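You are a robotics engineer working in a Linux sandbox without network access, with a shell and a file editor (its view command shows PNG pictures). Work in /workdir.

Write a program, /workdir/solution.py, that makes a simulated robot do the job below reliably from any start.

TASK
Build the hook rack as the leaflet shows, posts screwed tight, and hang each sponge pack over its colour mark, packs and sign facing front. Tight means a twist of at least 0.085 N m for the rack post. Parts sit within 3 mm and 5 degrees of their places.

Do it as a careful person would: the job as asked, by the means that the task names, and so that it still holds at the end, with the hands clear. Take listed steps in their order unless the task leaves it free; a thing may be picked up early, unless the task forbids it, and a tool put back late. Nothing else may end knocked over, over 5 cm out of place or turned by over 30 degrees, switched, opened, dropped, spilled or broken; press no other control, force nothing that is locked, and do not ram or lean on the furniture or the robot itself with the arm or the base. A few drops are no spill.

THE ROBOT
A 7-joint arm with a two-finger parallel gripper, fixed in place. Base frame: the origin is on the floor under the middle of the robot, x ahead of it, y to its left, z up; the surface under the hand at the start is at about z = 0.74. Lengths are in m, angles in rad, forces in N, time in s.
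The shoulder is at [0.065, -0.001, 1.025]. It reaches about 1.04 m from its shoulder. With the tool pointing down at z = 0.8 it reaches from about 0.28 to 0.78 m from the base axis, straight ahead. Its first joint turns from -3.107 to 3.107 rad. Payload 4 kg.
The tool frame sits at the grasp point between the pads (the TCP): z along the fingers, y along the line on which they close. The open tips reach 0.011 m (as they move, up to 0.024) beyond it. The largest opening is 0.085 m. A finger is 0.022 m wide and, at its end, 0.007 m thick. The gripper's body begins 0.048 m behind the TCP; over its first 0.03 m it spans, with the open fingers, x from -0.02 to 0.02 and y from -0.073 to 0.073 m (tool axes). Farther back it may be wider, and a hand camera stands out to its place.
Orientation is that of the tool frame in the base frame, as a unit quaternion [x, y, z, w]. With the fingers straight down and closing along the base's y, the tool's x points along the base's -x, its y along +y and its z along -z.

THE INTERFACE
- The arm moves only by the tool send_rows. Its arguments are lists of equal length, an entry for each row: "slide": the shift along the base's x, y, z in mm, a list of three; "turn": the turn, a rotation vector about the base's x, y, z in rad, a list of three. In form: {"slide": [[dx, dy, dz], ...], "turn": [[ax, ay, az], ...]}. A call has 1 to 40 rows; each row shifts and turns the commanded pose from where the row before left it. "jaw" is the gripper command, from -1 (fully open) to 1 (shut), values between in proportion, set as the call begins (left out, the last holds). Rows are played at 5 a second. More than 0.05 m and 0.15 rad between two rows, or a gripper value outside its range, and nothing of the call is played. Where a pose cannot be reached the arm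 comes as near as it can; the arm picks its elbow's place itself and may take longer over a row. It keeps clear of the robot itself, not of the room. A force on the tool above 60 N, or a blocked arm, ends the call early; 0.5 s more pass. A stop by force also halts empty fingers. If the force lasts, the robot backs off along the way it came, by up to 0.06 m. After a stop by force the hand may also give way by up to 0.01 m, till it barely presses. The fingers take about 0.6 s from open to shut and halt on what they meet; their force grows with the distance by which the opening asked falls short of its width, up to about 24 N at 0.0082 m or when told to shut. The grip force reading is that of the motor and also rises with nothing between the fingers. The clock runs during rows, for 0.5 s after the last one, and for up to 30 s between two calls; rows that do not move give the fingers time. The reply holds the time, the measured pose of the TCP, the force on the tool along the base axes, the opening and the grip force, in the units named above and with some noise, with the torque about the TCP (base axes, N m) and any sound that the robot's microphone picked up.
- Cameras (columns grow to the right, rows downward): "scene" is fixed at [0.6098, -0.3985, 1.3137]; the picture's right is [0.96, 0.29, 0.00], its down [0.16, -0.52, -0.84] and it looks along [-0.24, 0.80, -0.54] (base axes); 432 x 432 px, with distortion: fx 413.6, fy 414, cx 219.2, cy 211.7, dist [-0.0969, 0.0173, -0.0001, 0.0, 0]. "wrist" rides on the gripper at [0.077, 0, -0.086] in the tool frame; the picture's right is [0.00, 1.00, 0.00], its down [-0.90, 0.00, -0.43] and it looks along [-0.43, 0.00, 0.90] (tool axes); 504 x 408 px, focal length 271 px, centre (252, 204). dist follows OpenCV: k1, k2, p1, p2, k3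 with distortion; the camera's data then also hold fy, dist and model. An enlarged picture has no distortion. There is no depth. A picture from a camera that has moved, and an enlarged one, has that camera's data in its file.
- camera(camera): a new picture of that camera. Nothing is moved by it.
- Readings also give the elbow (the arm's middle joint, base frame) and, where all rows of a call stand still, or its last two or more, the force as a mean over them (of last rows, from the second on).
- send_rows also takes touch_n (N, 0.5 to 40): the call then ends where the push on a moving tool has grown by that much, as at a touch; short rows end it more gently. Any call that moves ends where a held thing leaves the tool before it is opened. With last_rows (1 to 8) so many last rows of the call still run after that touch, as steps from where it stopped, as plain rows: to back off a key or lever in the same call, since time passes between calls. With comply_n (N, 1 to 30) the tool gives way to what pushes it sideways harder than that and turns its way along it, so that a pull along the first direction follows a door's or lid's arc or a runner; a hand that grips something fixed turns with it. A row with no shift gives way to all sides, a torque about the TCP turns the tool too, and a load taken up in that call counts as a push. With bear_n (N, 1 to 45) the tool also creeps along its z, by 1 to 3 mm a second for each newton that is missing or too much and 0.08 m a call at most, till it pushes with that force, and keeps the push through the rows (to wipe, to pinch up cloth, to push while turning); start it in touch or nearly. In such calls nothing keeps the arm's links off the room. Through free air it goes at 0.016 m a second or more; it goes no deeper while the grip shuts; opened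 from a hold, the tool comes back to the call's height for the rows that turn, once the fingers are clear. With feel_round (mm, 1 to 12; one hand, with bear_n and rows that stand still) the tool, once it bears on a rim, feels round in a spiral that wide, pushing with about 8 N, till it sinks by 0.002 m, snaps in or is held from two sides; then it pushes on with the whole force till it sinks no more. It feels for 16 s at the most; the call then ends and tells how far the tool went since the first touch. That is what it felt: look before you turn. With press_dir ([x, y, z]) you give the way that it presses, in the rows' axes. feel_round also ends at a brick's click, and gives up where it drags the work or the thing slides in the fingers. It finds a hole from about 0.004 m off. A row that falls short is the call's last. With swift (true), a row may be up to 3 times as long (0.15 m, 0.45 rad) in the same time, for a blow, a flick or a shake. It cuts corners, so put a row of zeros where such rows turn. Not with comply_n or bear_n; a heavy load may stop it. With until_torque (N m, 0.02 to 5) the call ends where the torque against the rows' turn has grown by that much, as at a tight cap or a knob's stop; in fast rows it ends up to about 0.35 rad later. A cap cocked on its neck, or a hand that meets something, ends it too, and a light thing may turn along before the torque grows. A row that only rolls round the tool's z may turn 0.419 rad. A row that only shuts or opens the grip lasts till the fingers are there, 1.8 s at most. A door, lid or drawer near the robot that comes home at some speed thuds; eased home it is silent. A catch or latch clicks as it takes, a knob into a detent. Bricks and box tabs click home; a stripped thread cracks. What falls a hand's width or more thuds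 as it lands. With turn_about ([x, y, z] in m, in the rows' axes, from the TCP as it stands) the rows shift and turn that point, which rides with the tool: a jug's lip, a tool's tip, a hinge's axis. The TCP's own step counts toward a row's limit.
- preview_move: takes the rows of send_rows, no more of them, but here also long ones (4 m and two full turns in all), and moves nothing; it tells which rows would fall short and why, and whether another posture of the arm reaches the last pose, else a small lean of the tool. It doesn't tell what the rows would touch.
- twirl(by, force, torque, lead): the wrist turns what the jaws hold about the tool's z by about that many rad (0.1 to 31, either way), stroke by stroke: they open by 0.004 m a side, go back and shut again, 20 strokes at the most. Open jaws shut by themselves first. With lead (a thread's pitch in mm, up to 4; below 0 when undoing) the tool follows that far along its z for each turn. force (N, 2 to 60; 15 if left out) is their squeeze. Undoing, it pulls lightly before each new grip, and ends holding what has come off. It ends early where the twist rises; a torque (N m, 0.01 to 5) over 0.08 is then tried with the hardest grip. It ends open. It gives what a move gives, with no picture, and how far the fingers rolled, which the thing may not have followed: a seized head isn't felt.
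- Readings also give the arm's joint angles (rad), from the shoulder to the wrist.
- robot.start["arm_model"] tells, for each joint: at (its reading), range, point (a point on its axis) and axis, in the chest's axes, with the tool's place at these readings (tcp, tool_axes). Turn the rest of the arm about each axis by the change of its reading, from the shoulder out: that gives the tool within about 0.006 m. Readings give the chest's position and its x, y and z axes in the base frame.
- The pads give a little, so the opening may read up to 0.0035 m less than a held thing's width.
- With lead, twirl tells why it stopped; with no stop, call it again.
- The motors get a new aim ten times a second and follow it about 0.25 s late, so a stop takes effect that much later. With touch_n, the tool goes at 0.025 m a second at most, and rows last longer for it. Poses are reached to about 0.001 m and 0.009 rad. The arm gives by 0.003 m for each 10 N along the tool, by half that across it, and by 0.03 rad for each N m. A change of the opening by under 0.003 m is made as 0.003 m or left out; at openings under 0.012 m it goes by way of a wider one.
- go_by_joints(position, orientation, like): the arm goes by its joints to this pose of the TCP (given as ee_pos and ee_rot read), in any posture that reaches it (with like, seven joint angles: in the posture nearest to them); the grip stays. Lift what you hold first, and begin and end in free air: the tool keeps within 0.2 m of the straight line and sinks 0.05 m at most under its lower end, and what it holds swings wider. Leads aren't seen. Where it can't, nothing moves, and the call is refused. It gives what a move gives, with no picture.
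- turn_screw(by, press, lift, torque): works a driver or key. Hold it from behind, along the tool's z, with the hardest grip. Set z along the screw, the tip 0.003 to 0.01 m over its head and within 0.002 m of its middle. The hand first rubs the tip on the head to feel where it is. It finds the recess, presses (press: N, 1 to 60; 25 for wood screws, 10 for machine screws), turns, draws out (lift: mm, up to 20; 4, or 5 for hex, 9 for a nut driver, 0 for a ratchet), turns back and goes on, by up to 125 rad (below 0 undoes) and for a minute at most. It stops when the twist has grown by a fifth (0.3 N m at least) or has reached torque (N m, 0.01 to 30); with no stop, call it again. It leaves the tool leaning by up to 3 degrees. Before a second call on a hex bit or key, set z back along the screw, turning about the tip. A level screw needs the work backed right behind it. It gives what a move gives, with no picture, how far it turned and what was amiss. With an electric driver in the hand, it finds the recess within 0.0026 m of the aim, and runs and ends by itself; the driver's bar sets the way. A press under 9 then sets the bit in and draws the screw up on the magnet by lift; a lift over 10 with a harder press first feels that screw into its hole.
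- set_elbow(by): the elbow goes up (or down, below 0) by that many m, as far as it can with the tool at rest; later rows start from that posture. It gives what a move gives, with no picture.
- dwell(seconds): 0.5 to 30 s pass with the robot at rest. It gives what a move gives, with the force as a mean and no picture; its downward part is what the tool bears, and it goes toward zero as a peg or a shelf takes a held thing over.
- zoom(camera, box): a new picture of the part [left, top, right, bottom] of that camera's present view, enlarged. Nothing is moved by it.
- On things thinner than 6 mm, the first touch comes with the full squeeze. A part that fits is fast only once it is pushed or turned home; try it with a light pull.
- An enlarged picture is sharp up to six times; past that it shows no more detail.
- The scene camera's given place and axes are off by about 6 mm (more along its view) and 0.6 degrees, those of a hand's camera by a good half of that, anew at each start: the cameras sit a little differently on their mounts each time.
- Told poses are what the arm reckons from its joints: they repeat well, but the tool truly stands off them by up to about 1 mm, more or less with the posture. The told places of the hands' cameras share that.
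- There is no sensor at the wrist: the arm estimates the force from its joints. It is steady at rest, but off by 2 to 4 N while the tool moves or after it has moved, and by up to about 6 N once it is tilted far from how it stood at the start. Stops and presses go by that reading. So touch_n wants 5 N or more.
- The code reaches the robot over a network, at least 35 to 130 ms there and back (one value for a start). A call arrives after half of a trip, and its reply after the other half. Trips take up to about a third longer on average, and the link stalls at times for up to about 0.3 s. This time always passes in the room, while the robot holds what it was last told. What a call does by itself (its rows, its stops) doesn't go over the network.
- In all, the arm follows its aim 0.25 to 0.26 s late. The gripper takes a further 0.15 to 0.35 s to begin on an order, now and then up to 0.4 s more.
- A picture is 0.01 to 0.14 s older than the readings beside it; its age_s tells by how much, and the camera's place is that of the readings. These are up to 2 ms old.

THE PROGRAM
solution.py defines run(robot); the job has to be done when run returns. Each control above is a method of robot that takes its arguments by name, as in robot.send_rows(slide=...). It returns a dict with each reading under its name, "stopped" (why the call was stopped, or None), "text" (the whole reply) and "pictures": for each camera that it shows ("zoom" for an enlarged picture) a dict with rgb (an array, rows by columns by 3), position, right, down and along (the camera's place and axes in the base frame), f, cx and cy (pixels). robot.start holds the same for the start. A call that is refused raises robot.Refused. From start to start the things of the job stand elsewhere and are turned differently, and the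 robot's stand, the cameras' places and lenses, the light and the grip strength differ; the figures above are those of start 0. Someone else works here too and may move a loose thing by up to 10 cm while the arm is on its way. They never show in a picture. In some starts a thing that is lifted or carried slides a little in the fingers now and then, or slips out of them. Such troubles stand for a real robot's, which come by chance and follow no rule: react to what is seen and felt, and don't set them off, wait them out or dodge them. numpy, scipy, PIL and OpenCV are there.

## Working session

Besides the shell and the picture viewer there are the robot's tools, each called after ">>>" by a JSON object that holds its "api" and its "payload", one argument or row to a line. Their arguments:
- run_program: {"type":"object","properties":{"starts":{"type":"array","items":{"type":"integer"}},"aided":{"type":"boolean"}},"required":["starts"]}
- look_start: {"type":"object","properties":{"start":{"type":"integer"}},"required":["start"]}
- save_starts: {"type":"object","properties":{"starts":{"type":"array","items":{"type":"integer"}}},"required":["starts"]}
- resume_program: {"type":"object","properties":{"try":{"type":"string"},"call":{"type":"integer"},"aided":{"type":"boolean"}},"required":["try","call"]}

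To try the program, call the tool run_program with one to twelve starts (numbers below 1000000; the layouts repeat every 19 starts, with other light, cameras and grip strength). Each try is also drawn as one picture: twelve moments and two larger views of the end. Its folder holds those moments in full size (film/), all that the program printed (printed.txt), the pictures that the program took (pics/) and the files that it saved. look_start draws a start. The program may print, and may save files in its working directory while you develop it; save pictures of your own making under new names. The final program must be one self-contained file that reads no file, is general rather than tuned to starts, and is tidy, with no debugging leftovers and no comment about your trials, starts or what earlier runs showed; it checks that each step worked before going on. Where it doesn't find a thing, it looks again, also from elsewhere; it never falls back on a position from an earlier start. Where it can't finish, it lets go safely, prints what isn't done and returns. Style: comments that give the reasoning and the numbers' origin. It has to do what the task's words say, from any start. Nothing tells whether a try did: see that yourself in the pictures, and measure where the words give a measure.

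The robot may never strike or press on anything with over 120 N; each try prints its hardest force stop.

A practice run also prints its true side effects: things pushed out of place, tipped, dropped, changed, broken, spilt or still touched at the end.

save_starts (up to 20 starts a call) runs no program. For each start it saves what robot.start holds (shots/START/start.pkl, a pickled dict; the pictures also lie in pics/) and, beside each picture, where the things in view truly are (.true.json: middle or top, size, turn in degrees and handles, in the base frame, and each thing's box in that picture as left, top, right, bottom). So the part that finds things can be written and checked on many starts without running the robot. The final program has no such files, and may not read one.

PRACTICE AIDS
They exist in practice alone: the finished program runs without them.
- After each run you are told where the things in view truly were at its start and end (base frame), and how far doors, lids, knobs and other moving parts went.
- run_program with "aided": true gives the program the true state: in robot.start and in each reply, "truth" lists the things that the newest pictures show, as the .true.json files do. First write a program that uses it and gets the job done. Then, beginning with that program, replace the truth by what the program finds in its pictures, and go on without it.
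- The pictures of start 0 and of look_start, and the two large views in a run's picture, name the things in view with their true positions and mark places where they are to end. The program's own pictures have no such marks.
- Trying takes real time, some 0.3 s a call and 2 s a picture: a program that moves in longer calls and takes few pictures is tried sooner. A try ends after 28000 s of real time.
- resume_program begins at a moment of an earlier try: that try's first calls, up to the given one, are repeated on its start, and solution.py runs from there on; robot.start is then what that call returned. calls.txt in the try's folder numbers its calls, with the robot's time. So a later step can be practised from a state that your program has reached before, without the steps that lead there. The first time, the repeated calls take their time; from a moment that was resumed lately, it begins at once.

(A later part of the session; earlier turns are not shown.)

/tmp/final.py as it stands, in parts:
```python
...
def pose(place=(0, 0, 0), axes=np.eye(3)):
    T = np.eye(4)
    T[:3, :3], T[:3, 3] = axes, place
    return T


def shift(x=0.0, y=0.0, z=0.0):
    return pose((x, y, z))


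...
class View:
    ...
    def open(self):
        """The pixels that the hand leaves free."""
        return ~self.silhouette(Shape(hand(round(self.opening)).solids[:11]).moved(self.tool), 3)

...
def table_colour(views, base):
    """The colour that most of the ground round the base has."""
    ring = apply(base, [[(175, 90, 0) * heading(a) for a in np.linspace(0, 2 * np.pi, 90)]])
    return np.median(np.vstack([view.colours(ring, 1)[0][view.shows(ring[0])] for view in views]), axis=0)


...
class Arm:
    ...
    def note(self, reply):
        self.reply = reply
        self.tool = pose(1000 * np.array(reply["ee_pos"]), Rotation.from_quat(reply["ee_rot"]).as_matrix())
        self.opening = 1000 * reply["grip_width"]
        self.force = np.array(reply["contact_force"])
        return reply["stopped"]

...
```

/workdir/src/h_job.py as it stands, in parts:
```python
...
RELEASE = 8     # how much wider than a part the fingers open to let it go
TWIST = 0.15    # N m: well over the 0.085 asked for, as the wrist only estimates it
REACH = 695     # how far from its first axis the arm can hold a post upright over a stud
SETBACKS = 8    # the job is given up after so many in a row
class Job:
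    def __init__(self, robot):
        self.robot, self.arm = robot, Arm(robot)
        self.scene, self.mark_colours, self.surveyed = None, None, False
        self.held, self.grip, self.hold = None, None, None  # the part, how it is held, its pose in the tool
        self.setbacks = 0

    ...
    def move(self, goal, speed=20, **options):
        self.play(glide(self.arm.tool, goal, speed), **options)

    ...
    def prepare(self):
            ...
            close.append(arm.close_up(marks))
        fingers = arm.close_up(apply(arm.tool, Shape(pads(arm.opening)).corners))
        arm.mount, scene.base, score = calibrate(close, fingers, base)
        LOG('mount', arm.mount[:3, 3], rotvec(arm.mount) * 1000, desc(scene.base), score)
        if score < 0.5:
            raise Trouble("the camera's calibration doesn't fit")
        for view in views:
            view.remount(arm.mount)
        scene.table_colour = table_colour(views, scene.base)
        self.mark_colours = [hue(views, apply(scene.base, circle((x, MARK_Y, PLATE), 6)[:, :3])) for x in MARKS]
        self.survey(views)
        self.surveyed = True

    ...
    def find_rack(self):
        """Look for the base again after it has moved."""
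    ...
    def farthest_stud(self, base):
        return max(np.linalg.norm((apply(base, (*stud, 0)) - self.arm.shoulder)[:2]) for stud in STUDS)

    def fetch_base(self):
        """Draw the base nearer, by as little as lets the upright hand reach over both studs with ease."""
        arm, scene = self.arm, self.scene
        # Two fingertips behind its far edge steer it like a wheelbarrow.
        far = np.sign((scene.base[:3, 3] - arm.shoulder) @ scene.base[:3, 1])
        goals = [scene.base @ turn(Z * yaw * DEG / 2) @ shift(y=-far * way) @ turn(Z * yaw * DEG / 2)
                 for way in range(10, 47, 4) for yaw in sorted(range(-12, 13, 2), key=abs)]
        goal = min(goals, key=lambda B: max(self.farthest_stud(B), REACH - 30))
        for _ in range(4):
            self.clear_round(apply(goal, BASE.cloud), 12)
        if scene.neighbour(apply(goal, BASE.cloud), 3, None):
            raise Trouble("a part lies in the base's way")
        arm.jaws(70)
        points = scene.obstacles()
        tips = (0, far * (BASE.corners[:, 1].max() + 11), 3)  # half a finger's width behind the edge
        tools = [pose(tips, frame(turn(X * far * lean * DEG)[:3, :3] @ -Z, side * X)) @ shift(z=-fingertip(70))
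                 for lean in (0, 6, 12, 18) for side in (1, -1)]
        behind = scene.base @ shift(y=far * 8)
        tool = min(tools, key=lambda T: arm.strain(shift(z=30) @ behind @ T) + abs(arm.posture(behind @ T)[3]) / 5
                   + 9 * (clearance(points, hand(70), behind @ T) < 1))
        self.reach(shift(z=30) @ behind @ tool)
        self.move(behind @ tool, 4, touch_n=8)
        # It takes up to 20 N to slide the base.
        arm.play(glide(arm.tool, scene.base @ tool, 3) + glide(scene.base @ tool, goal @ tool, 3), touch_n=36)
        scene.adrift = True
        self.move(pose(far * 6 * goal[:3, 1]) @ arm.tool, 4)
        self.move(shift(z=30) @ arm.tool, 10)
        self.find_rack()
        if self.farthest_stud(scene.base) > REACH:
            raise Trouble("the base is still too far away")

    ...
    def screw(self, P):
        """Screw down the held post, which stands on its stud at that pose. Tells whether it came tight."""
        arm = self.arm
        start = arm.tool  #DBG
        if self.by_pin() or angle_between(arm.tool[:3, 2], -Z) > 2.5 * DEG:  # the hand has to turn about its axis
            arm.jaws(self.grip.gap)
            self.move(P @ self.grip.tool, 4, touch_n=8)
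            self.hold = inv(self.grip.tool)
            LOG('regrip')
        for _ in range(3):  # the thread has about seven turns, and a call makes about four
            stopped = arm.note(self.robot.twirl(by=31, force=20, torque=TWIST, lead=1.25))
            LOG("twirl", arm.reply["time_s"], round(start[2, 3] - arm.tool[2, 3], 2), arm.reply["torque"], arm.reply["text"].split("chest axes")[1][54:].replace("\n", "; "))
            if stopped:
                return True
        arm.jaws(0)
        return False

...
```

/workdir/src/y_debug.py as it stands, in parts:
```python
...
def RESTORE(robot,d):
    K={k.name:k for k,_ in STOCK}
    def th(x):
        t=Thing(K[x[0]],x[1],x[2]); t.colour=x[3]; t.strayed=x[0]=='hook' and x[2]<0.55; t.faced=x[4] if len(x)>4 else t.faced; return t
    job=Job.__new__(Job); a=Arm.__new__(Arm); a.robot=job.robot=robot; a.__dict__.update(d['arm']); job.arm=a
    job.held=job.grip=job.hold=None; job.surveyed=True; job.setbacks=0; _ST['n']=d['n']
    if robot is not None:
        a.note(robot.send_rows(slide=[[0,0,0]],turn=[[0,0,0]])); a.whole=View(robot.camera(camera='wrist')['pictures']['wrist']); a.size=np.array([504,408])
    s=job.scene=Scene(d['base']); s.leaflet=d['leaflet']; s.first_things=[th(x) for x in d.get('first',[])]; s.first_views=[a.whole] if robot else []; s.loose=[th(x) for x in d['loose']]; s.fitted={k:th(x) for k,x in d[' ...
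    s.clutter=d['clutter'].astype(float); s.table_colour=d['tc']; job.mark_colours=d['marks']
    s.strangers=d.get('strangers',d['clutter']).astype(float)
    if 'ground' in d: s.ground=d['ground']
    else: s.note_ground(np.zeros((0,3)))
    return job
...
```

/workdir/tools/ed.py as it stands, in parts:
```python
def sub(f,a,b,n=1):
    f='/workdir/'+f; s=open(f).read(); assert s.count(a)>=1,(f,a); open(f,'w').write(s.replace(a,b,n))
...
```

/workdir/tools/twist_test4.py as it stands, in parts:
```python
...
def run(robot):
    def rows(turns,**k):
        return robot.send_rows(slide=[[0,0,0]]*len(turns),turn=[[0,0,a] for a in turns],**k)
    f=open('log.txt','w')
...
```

```bash
cd /workdir && python3 - <<'E'
exec(open('/workdir/tools/ed.py').read())
f='src/h_job.py'
sub(f,"""TWIST = 0.15    # N m: well over the 0.085 asked for, as the wrist only estimates it
""","""TWIST = 0.15    # N m: well over the 0.085 asked for, as the wrist only estimates it; about what the pads hold
""")
sub(f,"""        for _ in range(3):  # the thread has about seven turns, and a call makes about four
            stopped = arm.note(self.robot.twirl(by=31, force=20, torque=TWIST, lead=1.25))
""","""        # The thread has about four turns, so the second call should end it. If not, the pads slip a little early.
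        for twist in (TWIST, TWIST, 0.87 * TWIST, 0.75 * TWIST):
            stopped = arm.note(self.robot.twirl(by=31, force=20, torque=twist, lead=1.25))
""")
sub(f,"""        # Two fingertips behind its far edge steer it like a wheelbarrow.
""","""        # Two fingertips behind its far edge steer it like a wheelbarrow, by about a degree in 4 mm at most.
""")
sub(f,"""                 for way in range(10, 47, 4) for yaw in sorted(range(-12, 13, 2), key=abs)]
        goal = min(goals, key=lambda B: max(self.farthest_stud(B), REACH - 30))
""","""                 for way in range(5, 48) for yaw in sorted(range(-12, 13), key=abs) if abs(yaw) < way / 4 + 1]
        # If that is near enough, it stays within 5 cm of where it stood.
        goal = min(goals, key=lambda B: max(self.farthest_stud(B), REACH - 30)
                   + 23 * (np.linalg.norm(B[:3, 3] - self.home) > 48))
""")
sub(f,"""        self.move(pose(far * 6 * goal[:3, 1]) @ arm.tool, 4)
        self.move(shift(z=30) @ arm.tool, 10)
        self.find_rack()
""","""        # The robot may take the base for a held thing that is leaving the fingers. That stop is no fault.
        arm.move(pose(far * 6 * goal[:3, 1]) @ arm.tool, 4)
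        arm.move(shift(z=30) @ arm.tool, 10)
        self.find_rack()
""")
sub(f,"""        self.scene, self.mark_colours, self.surveyed = None, None, False
""","""        self.scene, self.mark_colours, self.surveyed = None, None, False
        self.home = None  # where the base stood at first
""")
sub(f,"""        scene.table_colour = table_colour(views, scene.base)
""","""        self.home = scene.base[:3, 3].copy()
        scene.table_colour = table_colour(views, scene.base)
""")
sub('src/y_debug.py',"job.surveyed=True;","job.surveyed=True; job.home=d['base'][:3,3].copy();")
E
python3 tools/final.py && cp solution.py tools/final_v4.py && diff tools/final_v3.py solution.py; python3 -c "print([n for n in range(132,200) if n%19==14])"
```

```text
LEFT 370 def open(self):
UNUSED local explain bare
UNDEFINED build trouble
2380 lines
1436c1436
< TWIST = 0.15    # N m: well over the 0.085 asked for, as the wrist only estimates it
---
> TWIST = 0.15    # N m: well over the 0.085 asked for, as the wrist only estimates it; about what the pads hold
1444a1445
>         self.home = None  # where the base stood at first
1601a1603
>         self.home = scene.base[:3, 3].copy()
2124c2126
<         # Two fingertips behind its far edge steer it like a wheelbarrow.
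---
>         # Two fingertips behind its far edge steer it like a wheelbarrow, by about a degree in 4 mm at most.
2127,2128c2129,2132
<                  for way in range(10, 47, 4) for yaw in sorted(range(-12, 13, 2), key=abs)]
<         goal = min(goals, key=lambda B: max(self.farthest_stud(B), REACH - 30))
---
>                  for way in range(5, 48) for yaw in sorted(range(-12, 13), key=abs) if abs(yaw) < way / 4 + 1]
>         # If that is near enough, it stays within 5 cm of where it stood.
>         goal = min(goals, key=lambda B: max(self.farthest_stud(B), REACH - 30)
>                    + 23 * (np.linalg.norm(B[:3, 3] - self.home) > 48))
2146,2147c2150,2152
<         self.move(pose(far * 6 * goal[:3, 1]) @ arm.tool, 4)
<         self.move(shift(z=30) @ arm.tool, 10)
---
>         # The robot may take the base for a held thing that is leaving the fingers. That stop is no fault.
>         arm.move(pose(far * 6 * goal[:3, 1]) @ arm.tool, 4)
>         arm.move(shift(z=30) @ arm.tool, 10)
2261,2262c2266,2268
<         for _ in range(3):  # the thread has about seven turns, and a call makes about four
<             stopped = arm.note(self.robot.twirl(by=31, force=20, torque=TWIST, lead=1.25))
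---
>         # The thread has about four turns, so the second call should end it. If not, the pads slip a little early.
>         for twist in (TWIST, TWIST, 0.87 * TWIST, 0.75 * TWIST):
>             stopped = arm.note(self.robot.twirl(by=31, force=20, torque=twist, lead=1.25))
[147, 166, 185]
```

>>> {"api": "run_program", "payload": {
  "starts": [147,166,132,133,134,135]
}}

```text
start 147: the program ran to its end; ended at 1145 s after 555 calls; force stops 0; side effects: none; picture: runs/058_start147/film.png
truly, at the start (base frame, m): hook rack base middle [0.626, 0.375, 0.751], turned -44.0 degrees; notched bar middle [0.534, 0.127, 0.749], turned -43.0 degrees; saddle hook middle [0.662, 0.13, 0.771], turned -55.0 degrees; saddle hook middle [0.688, 0.093, 0.771], turned -55.0 degrees; saddle hook middle [0.714, 0.057, 0.771], turned -55.0 degrees; pink sponge pack middle [0.411, 0.284, 0.785], turned -47.0 degrees; orange sponge pack middle [0.45, 0.471, 0.785], turned 70.0 degrees; purple sponge pack middle [0.29, 0.433, 0.785], turned -35.0 degrees; hook rack sign middle [0.464, 0.319, 0.766], turned 139.0 degrees; rack post middle [0.811, 0.274, 0.818], turned 167.0 degrees; rack post middle [0.774, 0.189, 0.818], turned 119.0 degrees; hook holder middle [0.706, 0.106, 0.76], turned -55.0 degrees
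truly, at the end (base frame, m): hook rack base middle [0.594, 0.345, 0.751], turned -53.0 degrees; notched bar middle [0.622, 0.366, 0.881], turned 127.0 degrees; saddle hook middle [0.64, 0.293, 0.877], turned -53.0 degrees; saddle hook middle [0.557, 0.405, 0.877], turned -53.0 degrees; saddle hook middle [0.598, 0.349, 0.877], turned -53.0 degrees; pink sponge pack middle [0.552, 0.401, 0.838], turned -53.0 degrees; orange sponge pack middle [0.594, 0.345, 0.838], turned -52.0 degrees; purple sponge pack middle [0.636, 0.29, 0.838], turned -53.0 degrees; hook rack sign middle [0.622, 0.366, 0.916], turned -53.0 degrees; rack post middle [0.697, 0.266, 0.831], turned -139.0 degrees; rack post middle [0.547, 0.466, 0.831], turned -31.0 degrees; address label middle [0.356, 0.653, 0.815], turned -45.0 degrees; face powder box middle [0.18, 0.52, 0.752], turned -45.0 degrees; mascara box middle [0.247, 0.601, 0.751], turned -45.0 degrees; label feeder middle [0.4, 0.697, 0.777], turned -45.0 degrees; hook rack leaflet middle [0.758, 0.571, 0.873], turned -40.0 degrees
truly, parts that move: brown carton right bottom flap turns from 90 (shut) to 0 (open) degrees: -0 at the start, -0 to -0 on the way, -0 at the end; brown carton back bottom flap turns from 90 (shut) to 0 (open) degrees: 0 at the start, 0 to 0 on the way, 0 at the end
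Setback: the base is still too far away
The rack is built, and every part was seen in its place.

start 166: the program ran to its end; ended at 1132 s after 573 calls; force stops 0; side effects: none; picture: runs/058_start166/film.png
truly, at the start (base frame, m): hook rack base middle [0.626, 0.375, 0.751], turned -44.0 degrees; notched bar middle [0.534, 0.127, 0.749], turned -43.0 degrees; saddle hook middle [0.662, 0.13, 0.771], turned -55.0 degrees; saddle hook middle [0.688, 0.093, 0.771], turned -55.0 degrees; saddle hook middle [0.714, 0.057, 0.771], turned -55.0 degrees; pink sponge pack middle [0.411, 0.284, 0.785], turned -47.0 degrees; orange sponge pack middle [0.45, 0.471, 0.785], turned 70.0 degrees; purple sponge pack middle [0.29, 0.433, 0.785], turned -35.0 degrees; hook rack sign middle [0.464, 0.319, 0.766], turned 139.0 degrees; rack post middle [0.811, 0.274, 0.818], turned 167.0 degrees; rack post middle [0.774, 0.189, 0.818], turned 119.0 degrees; address label middle [0.356, 0.653, 0.815], turned -45.0 degrees; face powder box middle [0.18, 0.52, 0.752], turned -45.0 degrees; mascara box middle [0.247, 0.601, 0.751], turned -45.0 degrees; label feeder middle [0.4, 0.697, 0.777], turned -45.0 degrees; hook rack leaflet middle [0.758, 0.571, 0.873], turned -40.0 degrees
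truly, at the end (base frame, m): hook rack base middle [0.595, 0.346, 0.751], turned -53.0 degrees; notched bar middle [0.622, 0.367, 0.881], turned 127.0 degrees; saddle hook middle [0.642, 0.294, 0.877], turned -53.0 degrees; saddle hook middle [0.557, 0.405, 0.877], turned -53.0 degrees; saddle hook middle [0.599, 0.35, 0.877], turned -53.0 degrees; pink sponge pack middle [0.553, 0.402, 0.838], turned -52.0 degrees; orange sponge pack middle [0.595, 0.347, 0.838], turned -53.0 degrees; purple sponge pack middle [0.638, 0.291, 0.838], turned -52.0 degrees; hook rack sign middle [0.622, 0.367, 0.916], turned -53.0 degrees; rack post middle [0.699, 0.267, 0.831], turned -144.0 degrees; rack post middle [0.547, 0.466, 0.831], turned -160.0 degrees; address label middle [0.356, 0.653, 0.815], turned -45.0 degrees; face powder box middle [0.18, 0.52, 0.752], turned -45.0 degrees; mascara box middle [0.247, 0.601, 0.751], turned -45.0 degrees; label feeder middle [0.4, 0.697, 0.777], turned -45.0 degrees; hook rack leaflet middle [0.758, 0.571, 0.873], turned -40.0 degrees
truly, parts that move: brown carton back top flap turns from 90 (shut) to 0 (open) degrees: 0 at the start, 0 to 0 on the way, 0 at the end; brown carton back bottom flap turns from 90 (shut) to 0 (open) degrees: 0 at the start, 0 to 0 on the way, 0 at the end; brown carton back wall turns from 90 (shut) to 0 (open) degrees: 178 at the start, 178 to 178 on the way, 178 at the end; brown carton right wall turns from 90 (shut) to 0 (open) degrees: 2 at the start, 2 to 2 on the way, 2 at the end; brown carton right bottom flap turns from 90 (shut) to 0 (open) degrees: -0 at the start, -0 to -0 on the way, -0 at the end
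Setback: the base is still too far away
Setback: the bar isn't where it was
The rack is built, and every part was seen in its place.

start 132: the program ran to its end; ended at 1032 s after 489 calls; force stops 0; side effects: none; picture: runs/058_start132/film.png
truly, at the start (base frame, m): hook rack base middle [0.504, 0.406, 0.751], turned -47.0 degrees; notched bar middle [0.334, 0.268, 0.749], turned -54.0 degrees; saddle hook middle [0.537, 0.143, 0.755], turned -17.0 degrees; saddle hook middle [0.589, 0.135, 0.771], turned -32.0 degrees; saddle hook middle [0.627, 0.111, 0.771], turned -32.0 degrees; pink sponge pack middle [0.29, 0.498, 0.785], turned 174.0 degrees; orange sponge pack middle [0.391, 0.592, 0.785], turned -73.0 degrees; purple sponge pack middle [0.192, 0.4, 0.785], turned -24.0 degrees; hook rack sign middle [0.448, 0.31, 0.766], turned -51.0 degrees; rack post middle [0.642, 0.273, 0.818], turned 143.0 degrees; rack post middle [0.771, 0.28, 0.818], turned 110.0 degrees; address label middle [0.25, 0.688, 0.815], turned -45.0 degrees; face powder box middle [0.074, 0.555, 0.752], turned -45.0 degrees; mascara box middle [0.141, 0.636, 0.751], turned -45.0 degrees; label feeder middle [0.294, 0.733, 0.777], turned -45.0 degrees
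truly, at the end (base frame, m): hook rack base middle [0.503, 0.406, 0.751], turned -47.0 degrees; notched bar middle [0.528, 0.43, 0.881], turned 133.0 degrees; saddle hook middle [0.555, 0.358, 0.877], turned -47.0 degrees; saddle hook middle [0.508, 0.409, 0.877], turned -47.0 degrees; saddle hook middle [0.46, 0.461, 0.877], turned -47.0 degrees; pink sponge pack middle [0.456, 0.457, 0.838], turned -47.0 degrees; orange sponge pack middle [0.505, 0.407, 0.838], turned -47.0 degrees; purple sponge pack middle [0.552, 0.355, 0.838], turned -47.0 degrees; hook rack sign middle [0.529, 0.43, 0.916], turned -47.0 degrees; rack post middle [0.444, 0.522, 0.831], turned 175.0 degrees; rack post middle [0.614, 0.338, 0.831], turned 143.0 degrees; address label middle [0.25, 0.688, 0.815], turned -45.0 degrees; mascara box middle [0.141, 0.636, 0.751], turned -45.0 degrees; face powder box middle [0.074, 0.555, 0.752], turned -45.0 degrees; label feeder middle [0.294, 0.733, 0.777], turned -45.0 degrees; hook rack leaflet middle [0.696, 0.599, 0.873], turned -43.0 degrees
truly, parts that move: brown carton back wall turns from 90 (shut) to 0 (open) degrees: 178 at the start, 178 to 178 on the way, 178 at the end; brown carton back bottom flap turns from 90 (shut) to 0 (open) degrees: 0 at the start, 0 to 0 on the way, 0 at the end; brown carton right top flap turns from 90 (shut) to 0 (open) degrees: -0 at the start, -0 to -0 on the way, -0 at the end; brown carton back top flap turns from 90 (shut) to 0 (open) degrees: 0 at the start, 0 to 0 on the way, 0 at the end; brown carton right bottom flap turns from 90 (shut) to 0 (open) degrees: -0 at the start, -0 to -0 on the way, -0 at the end; brown carton right wall turns from 90 (shut) to 0 (open) degrees: 2 at the start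, 2 to 2 on the way, 2 at the end
Setback: the arm stopped: stopped in row 10: the held thing left the tool; the commanded pose is now the measured one
The rack is built, and every part was seen in its place.

start 133: the program ran to its end; ended at 998 s after 460 calls; force stops 0; side effects: none; picture: runs/058_start133/film.png
truly, at the start (base frame, m): hook rack base middle [0.454, 0.356, 0.751], turned -54.0 degrees; notched bar middle [0.325, 0.207, 0.749], turned -48.0 degrees; saddle hook middle [0.518, 0.136, 0.771], turned -49.0 degrees; saddle hook middle [0.547, 0.101, 0.771], turned -49.0 degrees; saddle hook middle [0.576, 0.067, 0.771], turned -49.0 degrees; pink sponge pack middle [0.285, 0.487, 0.785], turned -48.0 degrees; orange sponge pack middle [0.426, 0.595, 0.785], turned -80.0 degrees; purple sponge pack middle [0.184, 0.34, 0.785], turned -29.0 degrees; hook rack sign middle [0.375, 0.274, 0.766], turned -41.0 degrees; rack post middle [0.63, 0.217, 0.75], turned -93.0 degrees; rack post middle [0.666, 0.153, 0.818], turned 148.0 degrees; wrapped soap middle [0.626, -0.074, 0.765], turned -45.0 degrees; lip balm middle [0.679, -0.021, 0.773], turned -45.0 degrees; hook holder middle [0.563, 0.115, 0.76], turned -49.0 degrees; face cream jar middle [0.73, 0.03, 0.762], turned -45.0 degrees; roll-on perfume middle [0.778, 0.078, 0.78], turned -45.0 degrees
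truly, at the end (base frame, m): hook rack base middle [0.454, 0.356, 0.751], turned -54.0 degrees; notched bar middle [0.482, 0.376, 0.881], turned 126.0 degrees; saddle hook middle [0.5, 0.303, 0.877], turned -54.0 degrees; saddle hook middle [0.458, 0.36, 0.877], turned -54.0 degrees; saddle hook middle [0.417, 0.416, 0.877], turned -54.0 degrees; pink sponge pack middle [0.413, 0.413, 0.838], turned -54.0 degrees; orange sponge pack middle [0.453, 0.356, 0.838], turned -54.0 degrees; purple sponge pack middle [0.496, 0.3, 0.838], turned -54.0 degrees; hook rack sign middle [0.482, 0.377, 0.916], turned -54.0 degrees; rack post middle [0.556, 0.276, 0.831], turned 160.0 degrees; rack post middle [0.409, 0.478, 0.831], turned -169.0 degrees; address label middle [0.214, 0.653, 0.815], turned -45.0 degrees; mascara box middle [0.106, 0.601, 0.751], turned -45.0 degrees; label feeder middle [0.259, 0.697, 0.777], turned -45.0 degrees; face powder box middle [0.039, 0.52, 0.752], turned -45.0 degrees; hook rack leaflet middle [0.674, 0.47, 0.873], turned -50.0 degrees
truly, parts that move: brown carton back top flap turns from 90 (shut) to 0 (open) degrees: 0 at the start, 0 to 0 on the way, 0 at the end; brown carton right top flap turns from 90 (shut) to 0 (open) degrees: -0 at the start, -0 to -0 on the way, -0 at the end; brown carton back bottom flap turns from 90 (shut) to 0 (open) degrees: 0 at the start, 0 to 0 on the way, 0 at the end; brown carton right bottom flap turns from 90 (shut) to 0 (open) degrees: -0 at the start, -0 to -0 on the way, -0 at the end; brown carton right wall turns from 90 (shut) to 0 (open) degrees: 2 at the start, 2 to 2 on the way, 2 at the end; brown carton back wall turns from 90 (shut) to 0 (open) degrees: 178 at the start, 178 to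 178 on the way, 178 at the end
The rack is built, and every part was seen in its place.

start 134: the program ran to its end; ended at 1841 s after 706 calls; force stops 0; side effects: none; picture: runs/058_start134/film.png
truly, at the start (base frame, m): hook rack base middle [0.542, 0.308, 0.751], turned 126.0 degrees; notched bar middle [0.367, 0.169, 0.749], turned -37.0 degrees; saddle hook middle [0.567, 0.018, 0.771], turned -22.0 degrees; saddle hook middle [0.608, 0.001, 0.771], turned -22.0 degrees; saddle hook middle [0.65, -0.016, 0.771], turned -22.0 degrees; pink sponge pack middle [0.309, 0.378, 0.785], turned -41.0 degrees; orange sponge pack middle [0.326, 0.466, 0.785], turned -81.0 degrees; purple sponge pack middle [0.236, 0.346, 0.785], turned -4.0 degrees; hook rack sign middle [0.431, 0.227, 0.766], turned -50.0 degrees; rack post middle [0.72, 0.2, 0.818], turned 125.0 degrees; rack post middle [0.773, 0.133, 0.75], turned 39.0 degrees; address label middle [0.285, 0.582, 0.815], turned -45.0 degrees
truly, at the end (base frame, m): hook rack base middle [0.542, 0.308, 0.751], turned 126.0 degrees; notched bar middle [0.515, 0.288, 0.881], turned -54.0 degrees; saddle hook middle [0.58, 0.249, 0.877], turned 126.0 degrees; saddle hook middle [0.538, 0.305, 0.877], turned 126.0 degrees; saddle hook middle [0.497, 0.361, 0.877], turned 126.0 degrees; pink sponge pack middle [0.583, 0.251, 0.838], turned 125.0 degrees; orange sponge pack middle [0.542, 0.308, 0.838], turned 127.0 degrees; purple sponge pack middle [0.5, 0.363, 0.838], turned 126.0 degrees; hook rack sign middle [0.515, 0.288, 0.916], turned 126.0 degrees; rack post middle [0.588, 0.187, 0.831], turned 129.0 degrees; rack post middle [0.44, 0.388, 0.831], turned -58.0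 degrees; address label middle [0.285, 0.582, 0.815], turned -45.0 degrees; label feeder middle [0.33, 0.626, 0.777], turned -45.0 degrees; mascara box middle [0.177, 0.53, 0.751], turned -45.0 degrees; face powder box middle [0.11, 0.449, 0.752], turned -45.0 degrees; hook rack leaflet middle [0.72, 0.488, 0.873], turned -60.0 degrees
truly, parts that move: brown carton right top flap turns from 90 (shut) to 0 (open) degrees: -0 at the start, -0 to -0 on the way, -0 at the end; brown carton back bottom flap turns from 90 (shut) to 0 (open) degrees: 0 at the start, 0 to 0 on the way, 0 at the end; brown carton right wall turns from 90 (shut) to 0 (open) degrees: 2 at the start, 2 to 2 on the way, 2 at the end; brown carton right bottom flap turns from 90 (shut) to 0 (open) degrees: -0 at the start, -0 to -0 on the way, -0 at the end; brown carton back top flap turns from 90 (shut) to 0 (open) degrees: 0 at the start, 0 to 0 on the way, 0 at the end; brown carton back wall turns from 90 (shut) to 0 (open) degrees: 178 at the start, 178 to 178 on the way, 178 at the end
Setback: the hooks dip too far
Setback: the hooks dip too far
Setback: the hooks dip too far
The rack is built, and every part was seen in its place.

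start 135: the program ran to its end; ended at 949 s after 449 calls; force stops 0; side effects: none; picture: runs/058_start135/film.png
truly, at the start (base frame, m): hook rack base middle [0.539, 0.392, 0.751], turned -46.0 degrees; notched bar middle [0.413, 0.293, 0.749], turned 137.0 degrees; saddle hook middle [0.561, 0.106, 0.771], turned -56.0 degrees; saddle hook middle [0.586, 0.068, 0.771], turned -56.0 degrees; saddle hook middle [0.611, 0.031, 0.771], turned -56.0 degrees; pink sponge pack middle [0.324, 0.472, 0.785], turned -37.0 degrees; orange sponge pack middle [0.397, 0.577, 0.785], turned -42.0 degrees; purple sponge pack middle [0.303, 0.551, 0.785], turned -36.0 degrees; hook rack sign middle [0.505, 0.277, 0.766], turned -43.0 degrees; rack post middle [0.671, 0.259, 0.818], turned 110.0 degrees; rack post middle [0.746, 0.222, 0.818], turned 114.0 degrees; wrapped soap middle [0.732, -0.039, 0.765], turned -45.0 degrees; hook holder middle [0.604, 0.08, 0.76], turned -56.0 degrees; lip balm middle [0.785, 0.014, 0.773], turned -45.0 degrees; face cream jar middle [0.836, 0.065, 0.762], turned -45.0 degrees
truly, at the end (base frame, m): hook rack base middle [0.539, 0.392, 0.751], turned -46.0 degrees; notched bar middle [0.564, 0.416, 0.881], turned -46.0 degrees; saddle hook middle [0.494, 0.446, 0.877], turned -46.0 degrees; saddle hook middle [0.543, 0.395, 0.877], turned -46.0 degrees; saddle hook middle [0.591, 0.345, 0.877], turned -46.0 degrees; pink sponge pack middle [0.491, 0.443, 0.838], turned -46.0 degrees; orange sponge pack middle [0.539, 0.391, 0.838], turned -46.0 degrees; purple sponge pack middle [0.587, 0.341, 0.838], turned -46.0 degrees; hook rack sign middle [0.564, 0.416, 0.916], turned -46.0 degrees; rack post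 middle [0.477, 0.506, 0.831], turned 136.0 degrees; rack post middle [0.651, 0.326, 0.831], turned 117.0 degrees; address label middle [0.32, 0.688, 0.815], turned -45.0 degrees; face powder box middle [0.145, 0.555, 0.752], turned -45.0 degrees; mascara box middle [0.212, 0.636, 0.751], turned -45.0 degrees; label feeder middle [0.365, 0.733, 0.777], turned -45.0 degrees; hook rack leaflet middle [0.718, 0.552, 0.873], turned -54.0 degrees
truly, parts that move: brown carton right wall turns from 90 (shut) to 0 (open) degrees: 2 at the start, 2 to 2 on the way, 2 at the end; brown carton right top flap turns from 90 (shut) to 0 (open) degrees: -0 at the start, -0 to -0 on the way, -0 at the end; brown carton right bottom flap turns from 90 (shut) to 0 (open) degrees: -0 at the start, -0 to -0 on the way, -0 at the end; brown carton back bottom flap turns from 90 (shut) to 0 (open) degrees: 0 at the start, 0 to 0 on the way, 0 at the end
The rack is built, and every part was seen in its place.
```

```bash
cd /workdir && cat runs/058_start134/printed.txt; awk '$2>1000 && $2<1260' runs/058_start134/calls.txt | sed 's/ s / /; s/send_rows/R/;s/\.[0-9] / /' | tr '\n' ';'; cat > solution.py <<'E'
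def run(robot):
    T=robot.camera(camera="wrist")['truth']
    print([(t['name'].split()[-1],t.get('tilt'),t.get('foot_top_z')) for t in T if t['name'].split()[-1] in ('hook','sign','bar','pack')])
E
```

```text
Setback: the hooks dip too far
Setback: the hooks dip too far
Setback: the hooks dip too far
The rack is built, and every part was seen in its place.
410 1001 R;411 1001 camera;412 1001 zoom;413 1006 R;414 1006 camera;415 1006 zoom;416 1009 R;417 1009 camera;418 1009 zoom;419 1013 R;420 1013 zoom;421 1016 R;422 1016 zoom;423 1020 R;424 1025 R;425 1025 zoom;426 1027 R;427 1027 zoom;428 1030 R;429 1031 R;430 1033 R;431 1033 zoom;432 1034 zoom;433 1043 R;434 1045 R;435 1045 zoom;436 1045 zoom;437 1048 R;438 1048 zoom;439 1048 zoom;440 1049 camera;441 1054 R;442 1054 zoom;443 1054 zoom;444 1056 R;445 1056 zoom;446 1056 zoom;447 1058 R;448 1062 R;449 1067 R;450 1069 R;451 1069 camera;452 1069 zoom;453 1071 R;454 1072 camera;455 1072 zoom;456 1074 R;457 1074 camera;458 1074 zoom;459 1080 R;460 1085 R;461 1091 R;462 1092 R;463 1094 R;464 1095 R;465 1096 R;466 1101 R;467 1106 R;468 1108 R;469 1108 zoom;470 1110 R;471 1110 zoom;472 1112 R;473 1113 zoom;474 1126 R;475 1132 R;476 1137 R;477 1139 R;478 1140 R;479 1142 R;480 1143 R;481 1147 R;482 1153 R;483 1155 R;484 1155 zoom;485 1157 R;486 1157 zoom;487 1159 R;488 1160 zoom;489 1172 R;490 1178 R;491 1180 set_elbow;492 1186 R;493 1187 R;494 1188 R;495 1190 R;496 1191 R;497 1196 R;498 1201 R;499 1203 R;500 1203 zoom;501 1205 R;502 1205 zoom;503 1208 R;504 1208 zoom;505 1221 R;506 1227 R;507 1233 R;508 1234 R;509 1236 R;510 1237 R;511 1238 R;512 1242 R;513 1248 R;514 1250 R;515 1250 zoom;516 1252 R;517 1252 zoom;518 1254 R;519 1255 zoom;
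```

>>> {"api": "resume_program", "payload": {
  "try": "058_start134",
  "call": 471,
  "aided": true
}}

```text
start 134: the program ran to its end; ended at 1111 s after 1 calls; force stops 0; side effects: none; picture: runs/059_start134/film.png
truly, at the start (base frame, m): hook rack base middle [0.542, 0.308, 0.751], turned 126.0 degrees; notched bar middle [0.367, 0.169, 0.749], turned -37.0 degrees; saddle hook middle [0.567, 0.018, 0.771], turned -22.0 degrees; saddle hook middle [0.608, 0.001, 0.771], turned -22.0 degrees; saddle hook middle [0.65, -0.016, 0.771], turned -22.0 degrees; pink sponge pack middle [0.309, 0.378, 0.785], turned -41.0 degrees; orange sponge pack middle [0.326, 0.466, 0.785], turned -81.0 degrees; purple sponge pack middle [0.236, 0.346, 0.785], turned -4.0 degrees; hook rack sign middle [0.431, 0.227, 0.766], turned -50.0 degrees; rack post middle [0.72, 0.2, 0.818], turned 125.0 degrees; rack post middle [0.773, 0.133, 0.75], turned 39.0 degrees; address label middle [0.285, 0.582, 0.815], turned -45.0 degrees
truly, at the end (base frame, m): hook rack base middle [0.542, 0.308, 0.751], turned 126.0 degrees; notched bar middle [0.514, 0.288, 0.881], turned -54.0 degrees; saddle hook middle [0.579, 0.249, 0.877], turned 126.0 degrees; saddle hook middle [0.538, 0.305, 0.877], turned 126.0 degrees; saddle hook middle [0.497, 0.361, 0.877], turned 126.0 degrees; pink sponge pack middle [0.583, 0.252, 0.838], turned 126.0 degrees; orange sponge pack middle [0.542, 0.308, 0.838], turned 127.0 degrees; purple sponge pack middle [0.5, 0.364, 0.838], turned 126.0 degrees; hook rack sign middle [0.514, 0.288, 0.916], turned 126.0 degrees; rack post middle [0.588, 0.187, 0.831], turned 129.0 degrees; rack post middle [0.44, 0.388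, 0.831], turned -58.0 degrees; hook holder middle [0.616, 0.019, 0.76], turned -22.0 degrees; hook rack leaflet middle [0.72, 0.488, 0.873], turned -60.0 degrees; address label middle [0.285, 0.582, 0.815], turned -45.0 degrees; label feeder middle [0.33, 0.626, 0.777], turned -45.0 degrees; mascara box middle [0.177, 0.53, 0.751], turned -45.0 degrees
truly, parts that move: brown carton back bottom flap turns from 90 (shut) to 0 (open) degrees: 0 at the start, 0 to 0 on the way, 0 at the end; brown carton back top flap turns from 90 (shut) to 0 (open) degrees: 0 at the start, 0 to 0 on the way, 0 at the end; brown carton back wall turns from 90 (shut) to 0 (open) degrees: 178 at the start, 178 to 178 on the way, 178 at the end
[('bar', 0, [0.872, 0.89]), ('hook', 4, [0.863, 0.89]), ('hook', 4, [0.863, 0.89]), ('hook', 4, [0.863, 0.89]), ('pack', 0, [0.793, 0.883]), ('pack', 0, [0.793, 0.883]), ('pack', 0, [0.793, 0.883]), ('sign', 0, [0.89, 0.942])]
```

>>> {"api": "resume_program", "payload": {
  "try": "058_start134",
  "call": 704,
  "aided": true
}}

```text
start 134: the program ran to its end; ended at 1839 s after 1 calls; force stops 0; side effects: none; picture: runs/060_start134/film.png
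truly, at the start (base frame, m): hook rack base middle [0.542, 0.308, 0.751], turned 126.0 degrees; notched bar middle [0.367, 0.169, 0.749], turned -37.0 degrees; saddle hook middle [0.567, 0.018, 0.771], turned -22.0 degrees; saddle hook middle [0.608, 0.001, 0.771], turned -22.0 degrees; saddle hook middle [0.65, -0.016, 0.771], turned -22.0 degrees; pink sponge pack middle [0.309, 0.378, 0.785], turned -41.0 degrees; orange sponge pack middle [0.326, 0.466, 0.785], turned -81.0 degrees; purple sponge pack middle [0.236, 0.346, 0.785], turned -4.0 degrees; hook rack sign middle [0.431, 0.227, 0.766], turned -50.0 degrees; rack post middle [0.72, 0.2, 0.818], turned 125.0 degrees; rack post middle [0.773, 0.133, 0.75], turned 39.0 degrees; address label middle [0.285, 0.582, 0.815], turned -45.0 degrees
truly, at the end (base frame, m): hook rack base middle [0.542, 0.308, 0.751], turned 126.0 degrees; notched bar middle [0.515, 0.288, 0.881], turned -54.0 degrees; saddle hook middle [0.58, 0.249, 0.877], turned 126.0 degrees; saddle hook middle [0.538, 0.305, 0.877], turned 126.0 degrees; saddle hook middle [0.497, 0.361, 0.877], turned 126.0 degrees; pink sponge pack middle [0.583, 0.251, 0.838], turned 125.0 degrees; orange sponge pack middle [0.542, 0.308, 0.838], turned 127.0 degrees; purple sponge pack middle [0.5, 0.363, 0.838], turned 126.0 degrees; hook rack sign middle [0.515, 0.288, 0.916], turned 126.0 degrees; rack post middle [0.588, 0.187, 0.831], turned 129.0 degrees; rack post middle [0.44, 0.388, 0.831], turned -58.0 degrees; hook holder middle [0.616, 0.019, 0.76], turned -22.0 degrees; hook rack leaflet middle [0.72, 0.488, 0.873], turned -60.0 degrees; address label middle [0.285, 0.582, 0.815], turned -45.0 degrees; label feeder middle [0.33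, 0.626, 0.777], turned -45.0 degrees; mascara box middle [0.177, 0.53, 0.751], turned -45.0 degrees
[('bar', 0, [0.872, 0.89]), ('hook', 4, [0.864, 0.89]), ('hook', 4, [0.864, 0.89]), ('hook', 4, [0.864, 0.89]), ('pack', 2, [0.793, 0.884]), ('pack', 2, [0.793, 0.884]), ('pack', 2, [0.793, 0.884]), ('sign', 0, [0.89, 0.942])]
```

```bash
cd /workdir && cp solution.py tools/tilt_probe.py; cp tools/final_v4.py solution.py; grep -h DIP runs/0[34]*/log.txt | wc -l; for f in runs/0[34]*/log.txt; do n=$(dirname $f | sed 's/.*start//'); echo "$n(L$((n%19))):$(grep DIP $f | awk '{print $3}' | tr '\n' ',')"; done | grep -v ':$' | tr '\n' ' '; ls runs/058_start134/pics | grep zoom.png | sort -n | tail -48 | sed 's/_zoom.png//' | tr '\n' ' '
```

```text
23
26(L7):3.47, 30(L11):3.36, 103(L8):3.59, 106(L11):2.86, 107(L12):3.63, 108(L13):3.94, 109(L14):3.48, 104(L9):3.55, 105(L10):3.46, 110(L15):3.57, 111(L16):3.32, 112(L17):2.85, 113(L18):3.13, 115(L1):3.91, 118(L4):3.08, 223(L14):3.61, 231(L3):3.16, 236(L8):3.67, 204(L14):3.61, 241(L13):3.57, 243(L15):3.75, 245(L17):3.67, 257(L10):3.81, 508 510 512 523 525 528 540 542 544 556 558 560 573 575 577 589 591 593 605 607 609 622 624 626 638 640 642 654 656 658 670 672 674 686 688 690 702 704 706 719 721 723 734 736 738 750 752 754 
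```

```bash
cd /workdir && ls tools src && cmp solution.py tools/final_v4.py && wc solution.py
```

```text
src:
a_head.py
b_shape.py
c_models.py
d_vision.py
e_find.py
f_arm.py
g_scene.py
h_job.py
i_run.py
y_debug.py
z_run.py

tools:
brief.sh
build.sh
cal.pkl
cal0.py
cal1.py
dev.py
dims.py
dims2.py
drops.py
drops2.py
drops3.py
ed.py
explib.py
final.py
final_v2.py
final_v3.py
final_v4.py
handv.py
judge.py
meas.py
meas2.py
midway.py
mont.py
plain.py
raw.py
rect0.py
resume.sh
starts.py
synth.py
tilt_probe.py
twist_test.py
twist_test2.py
twist_test3.py
twist_test4.py
  2380  17062 130526 solution.py
```

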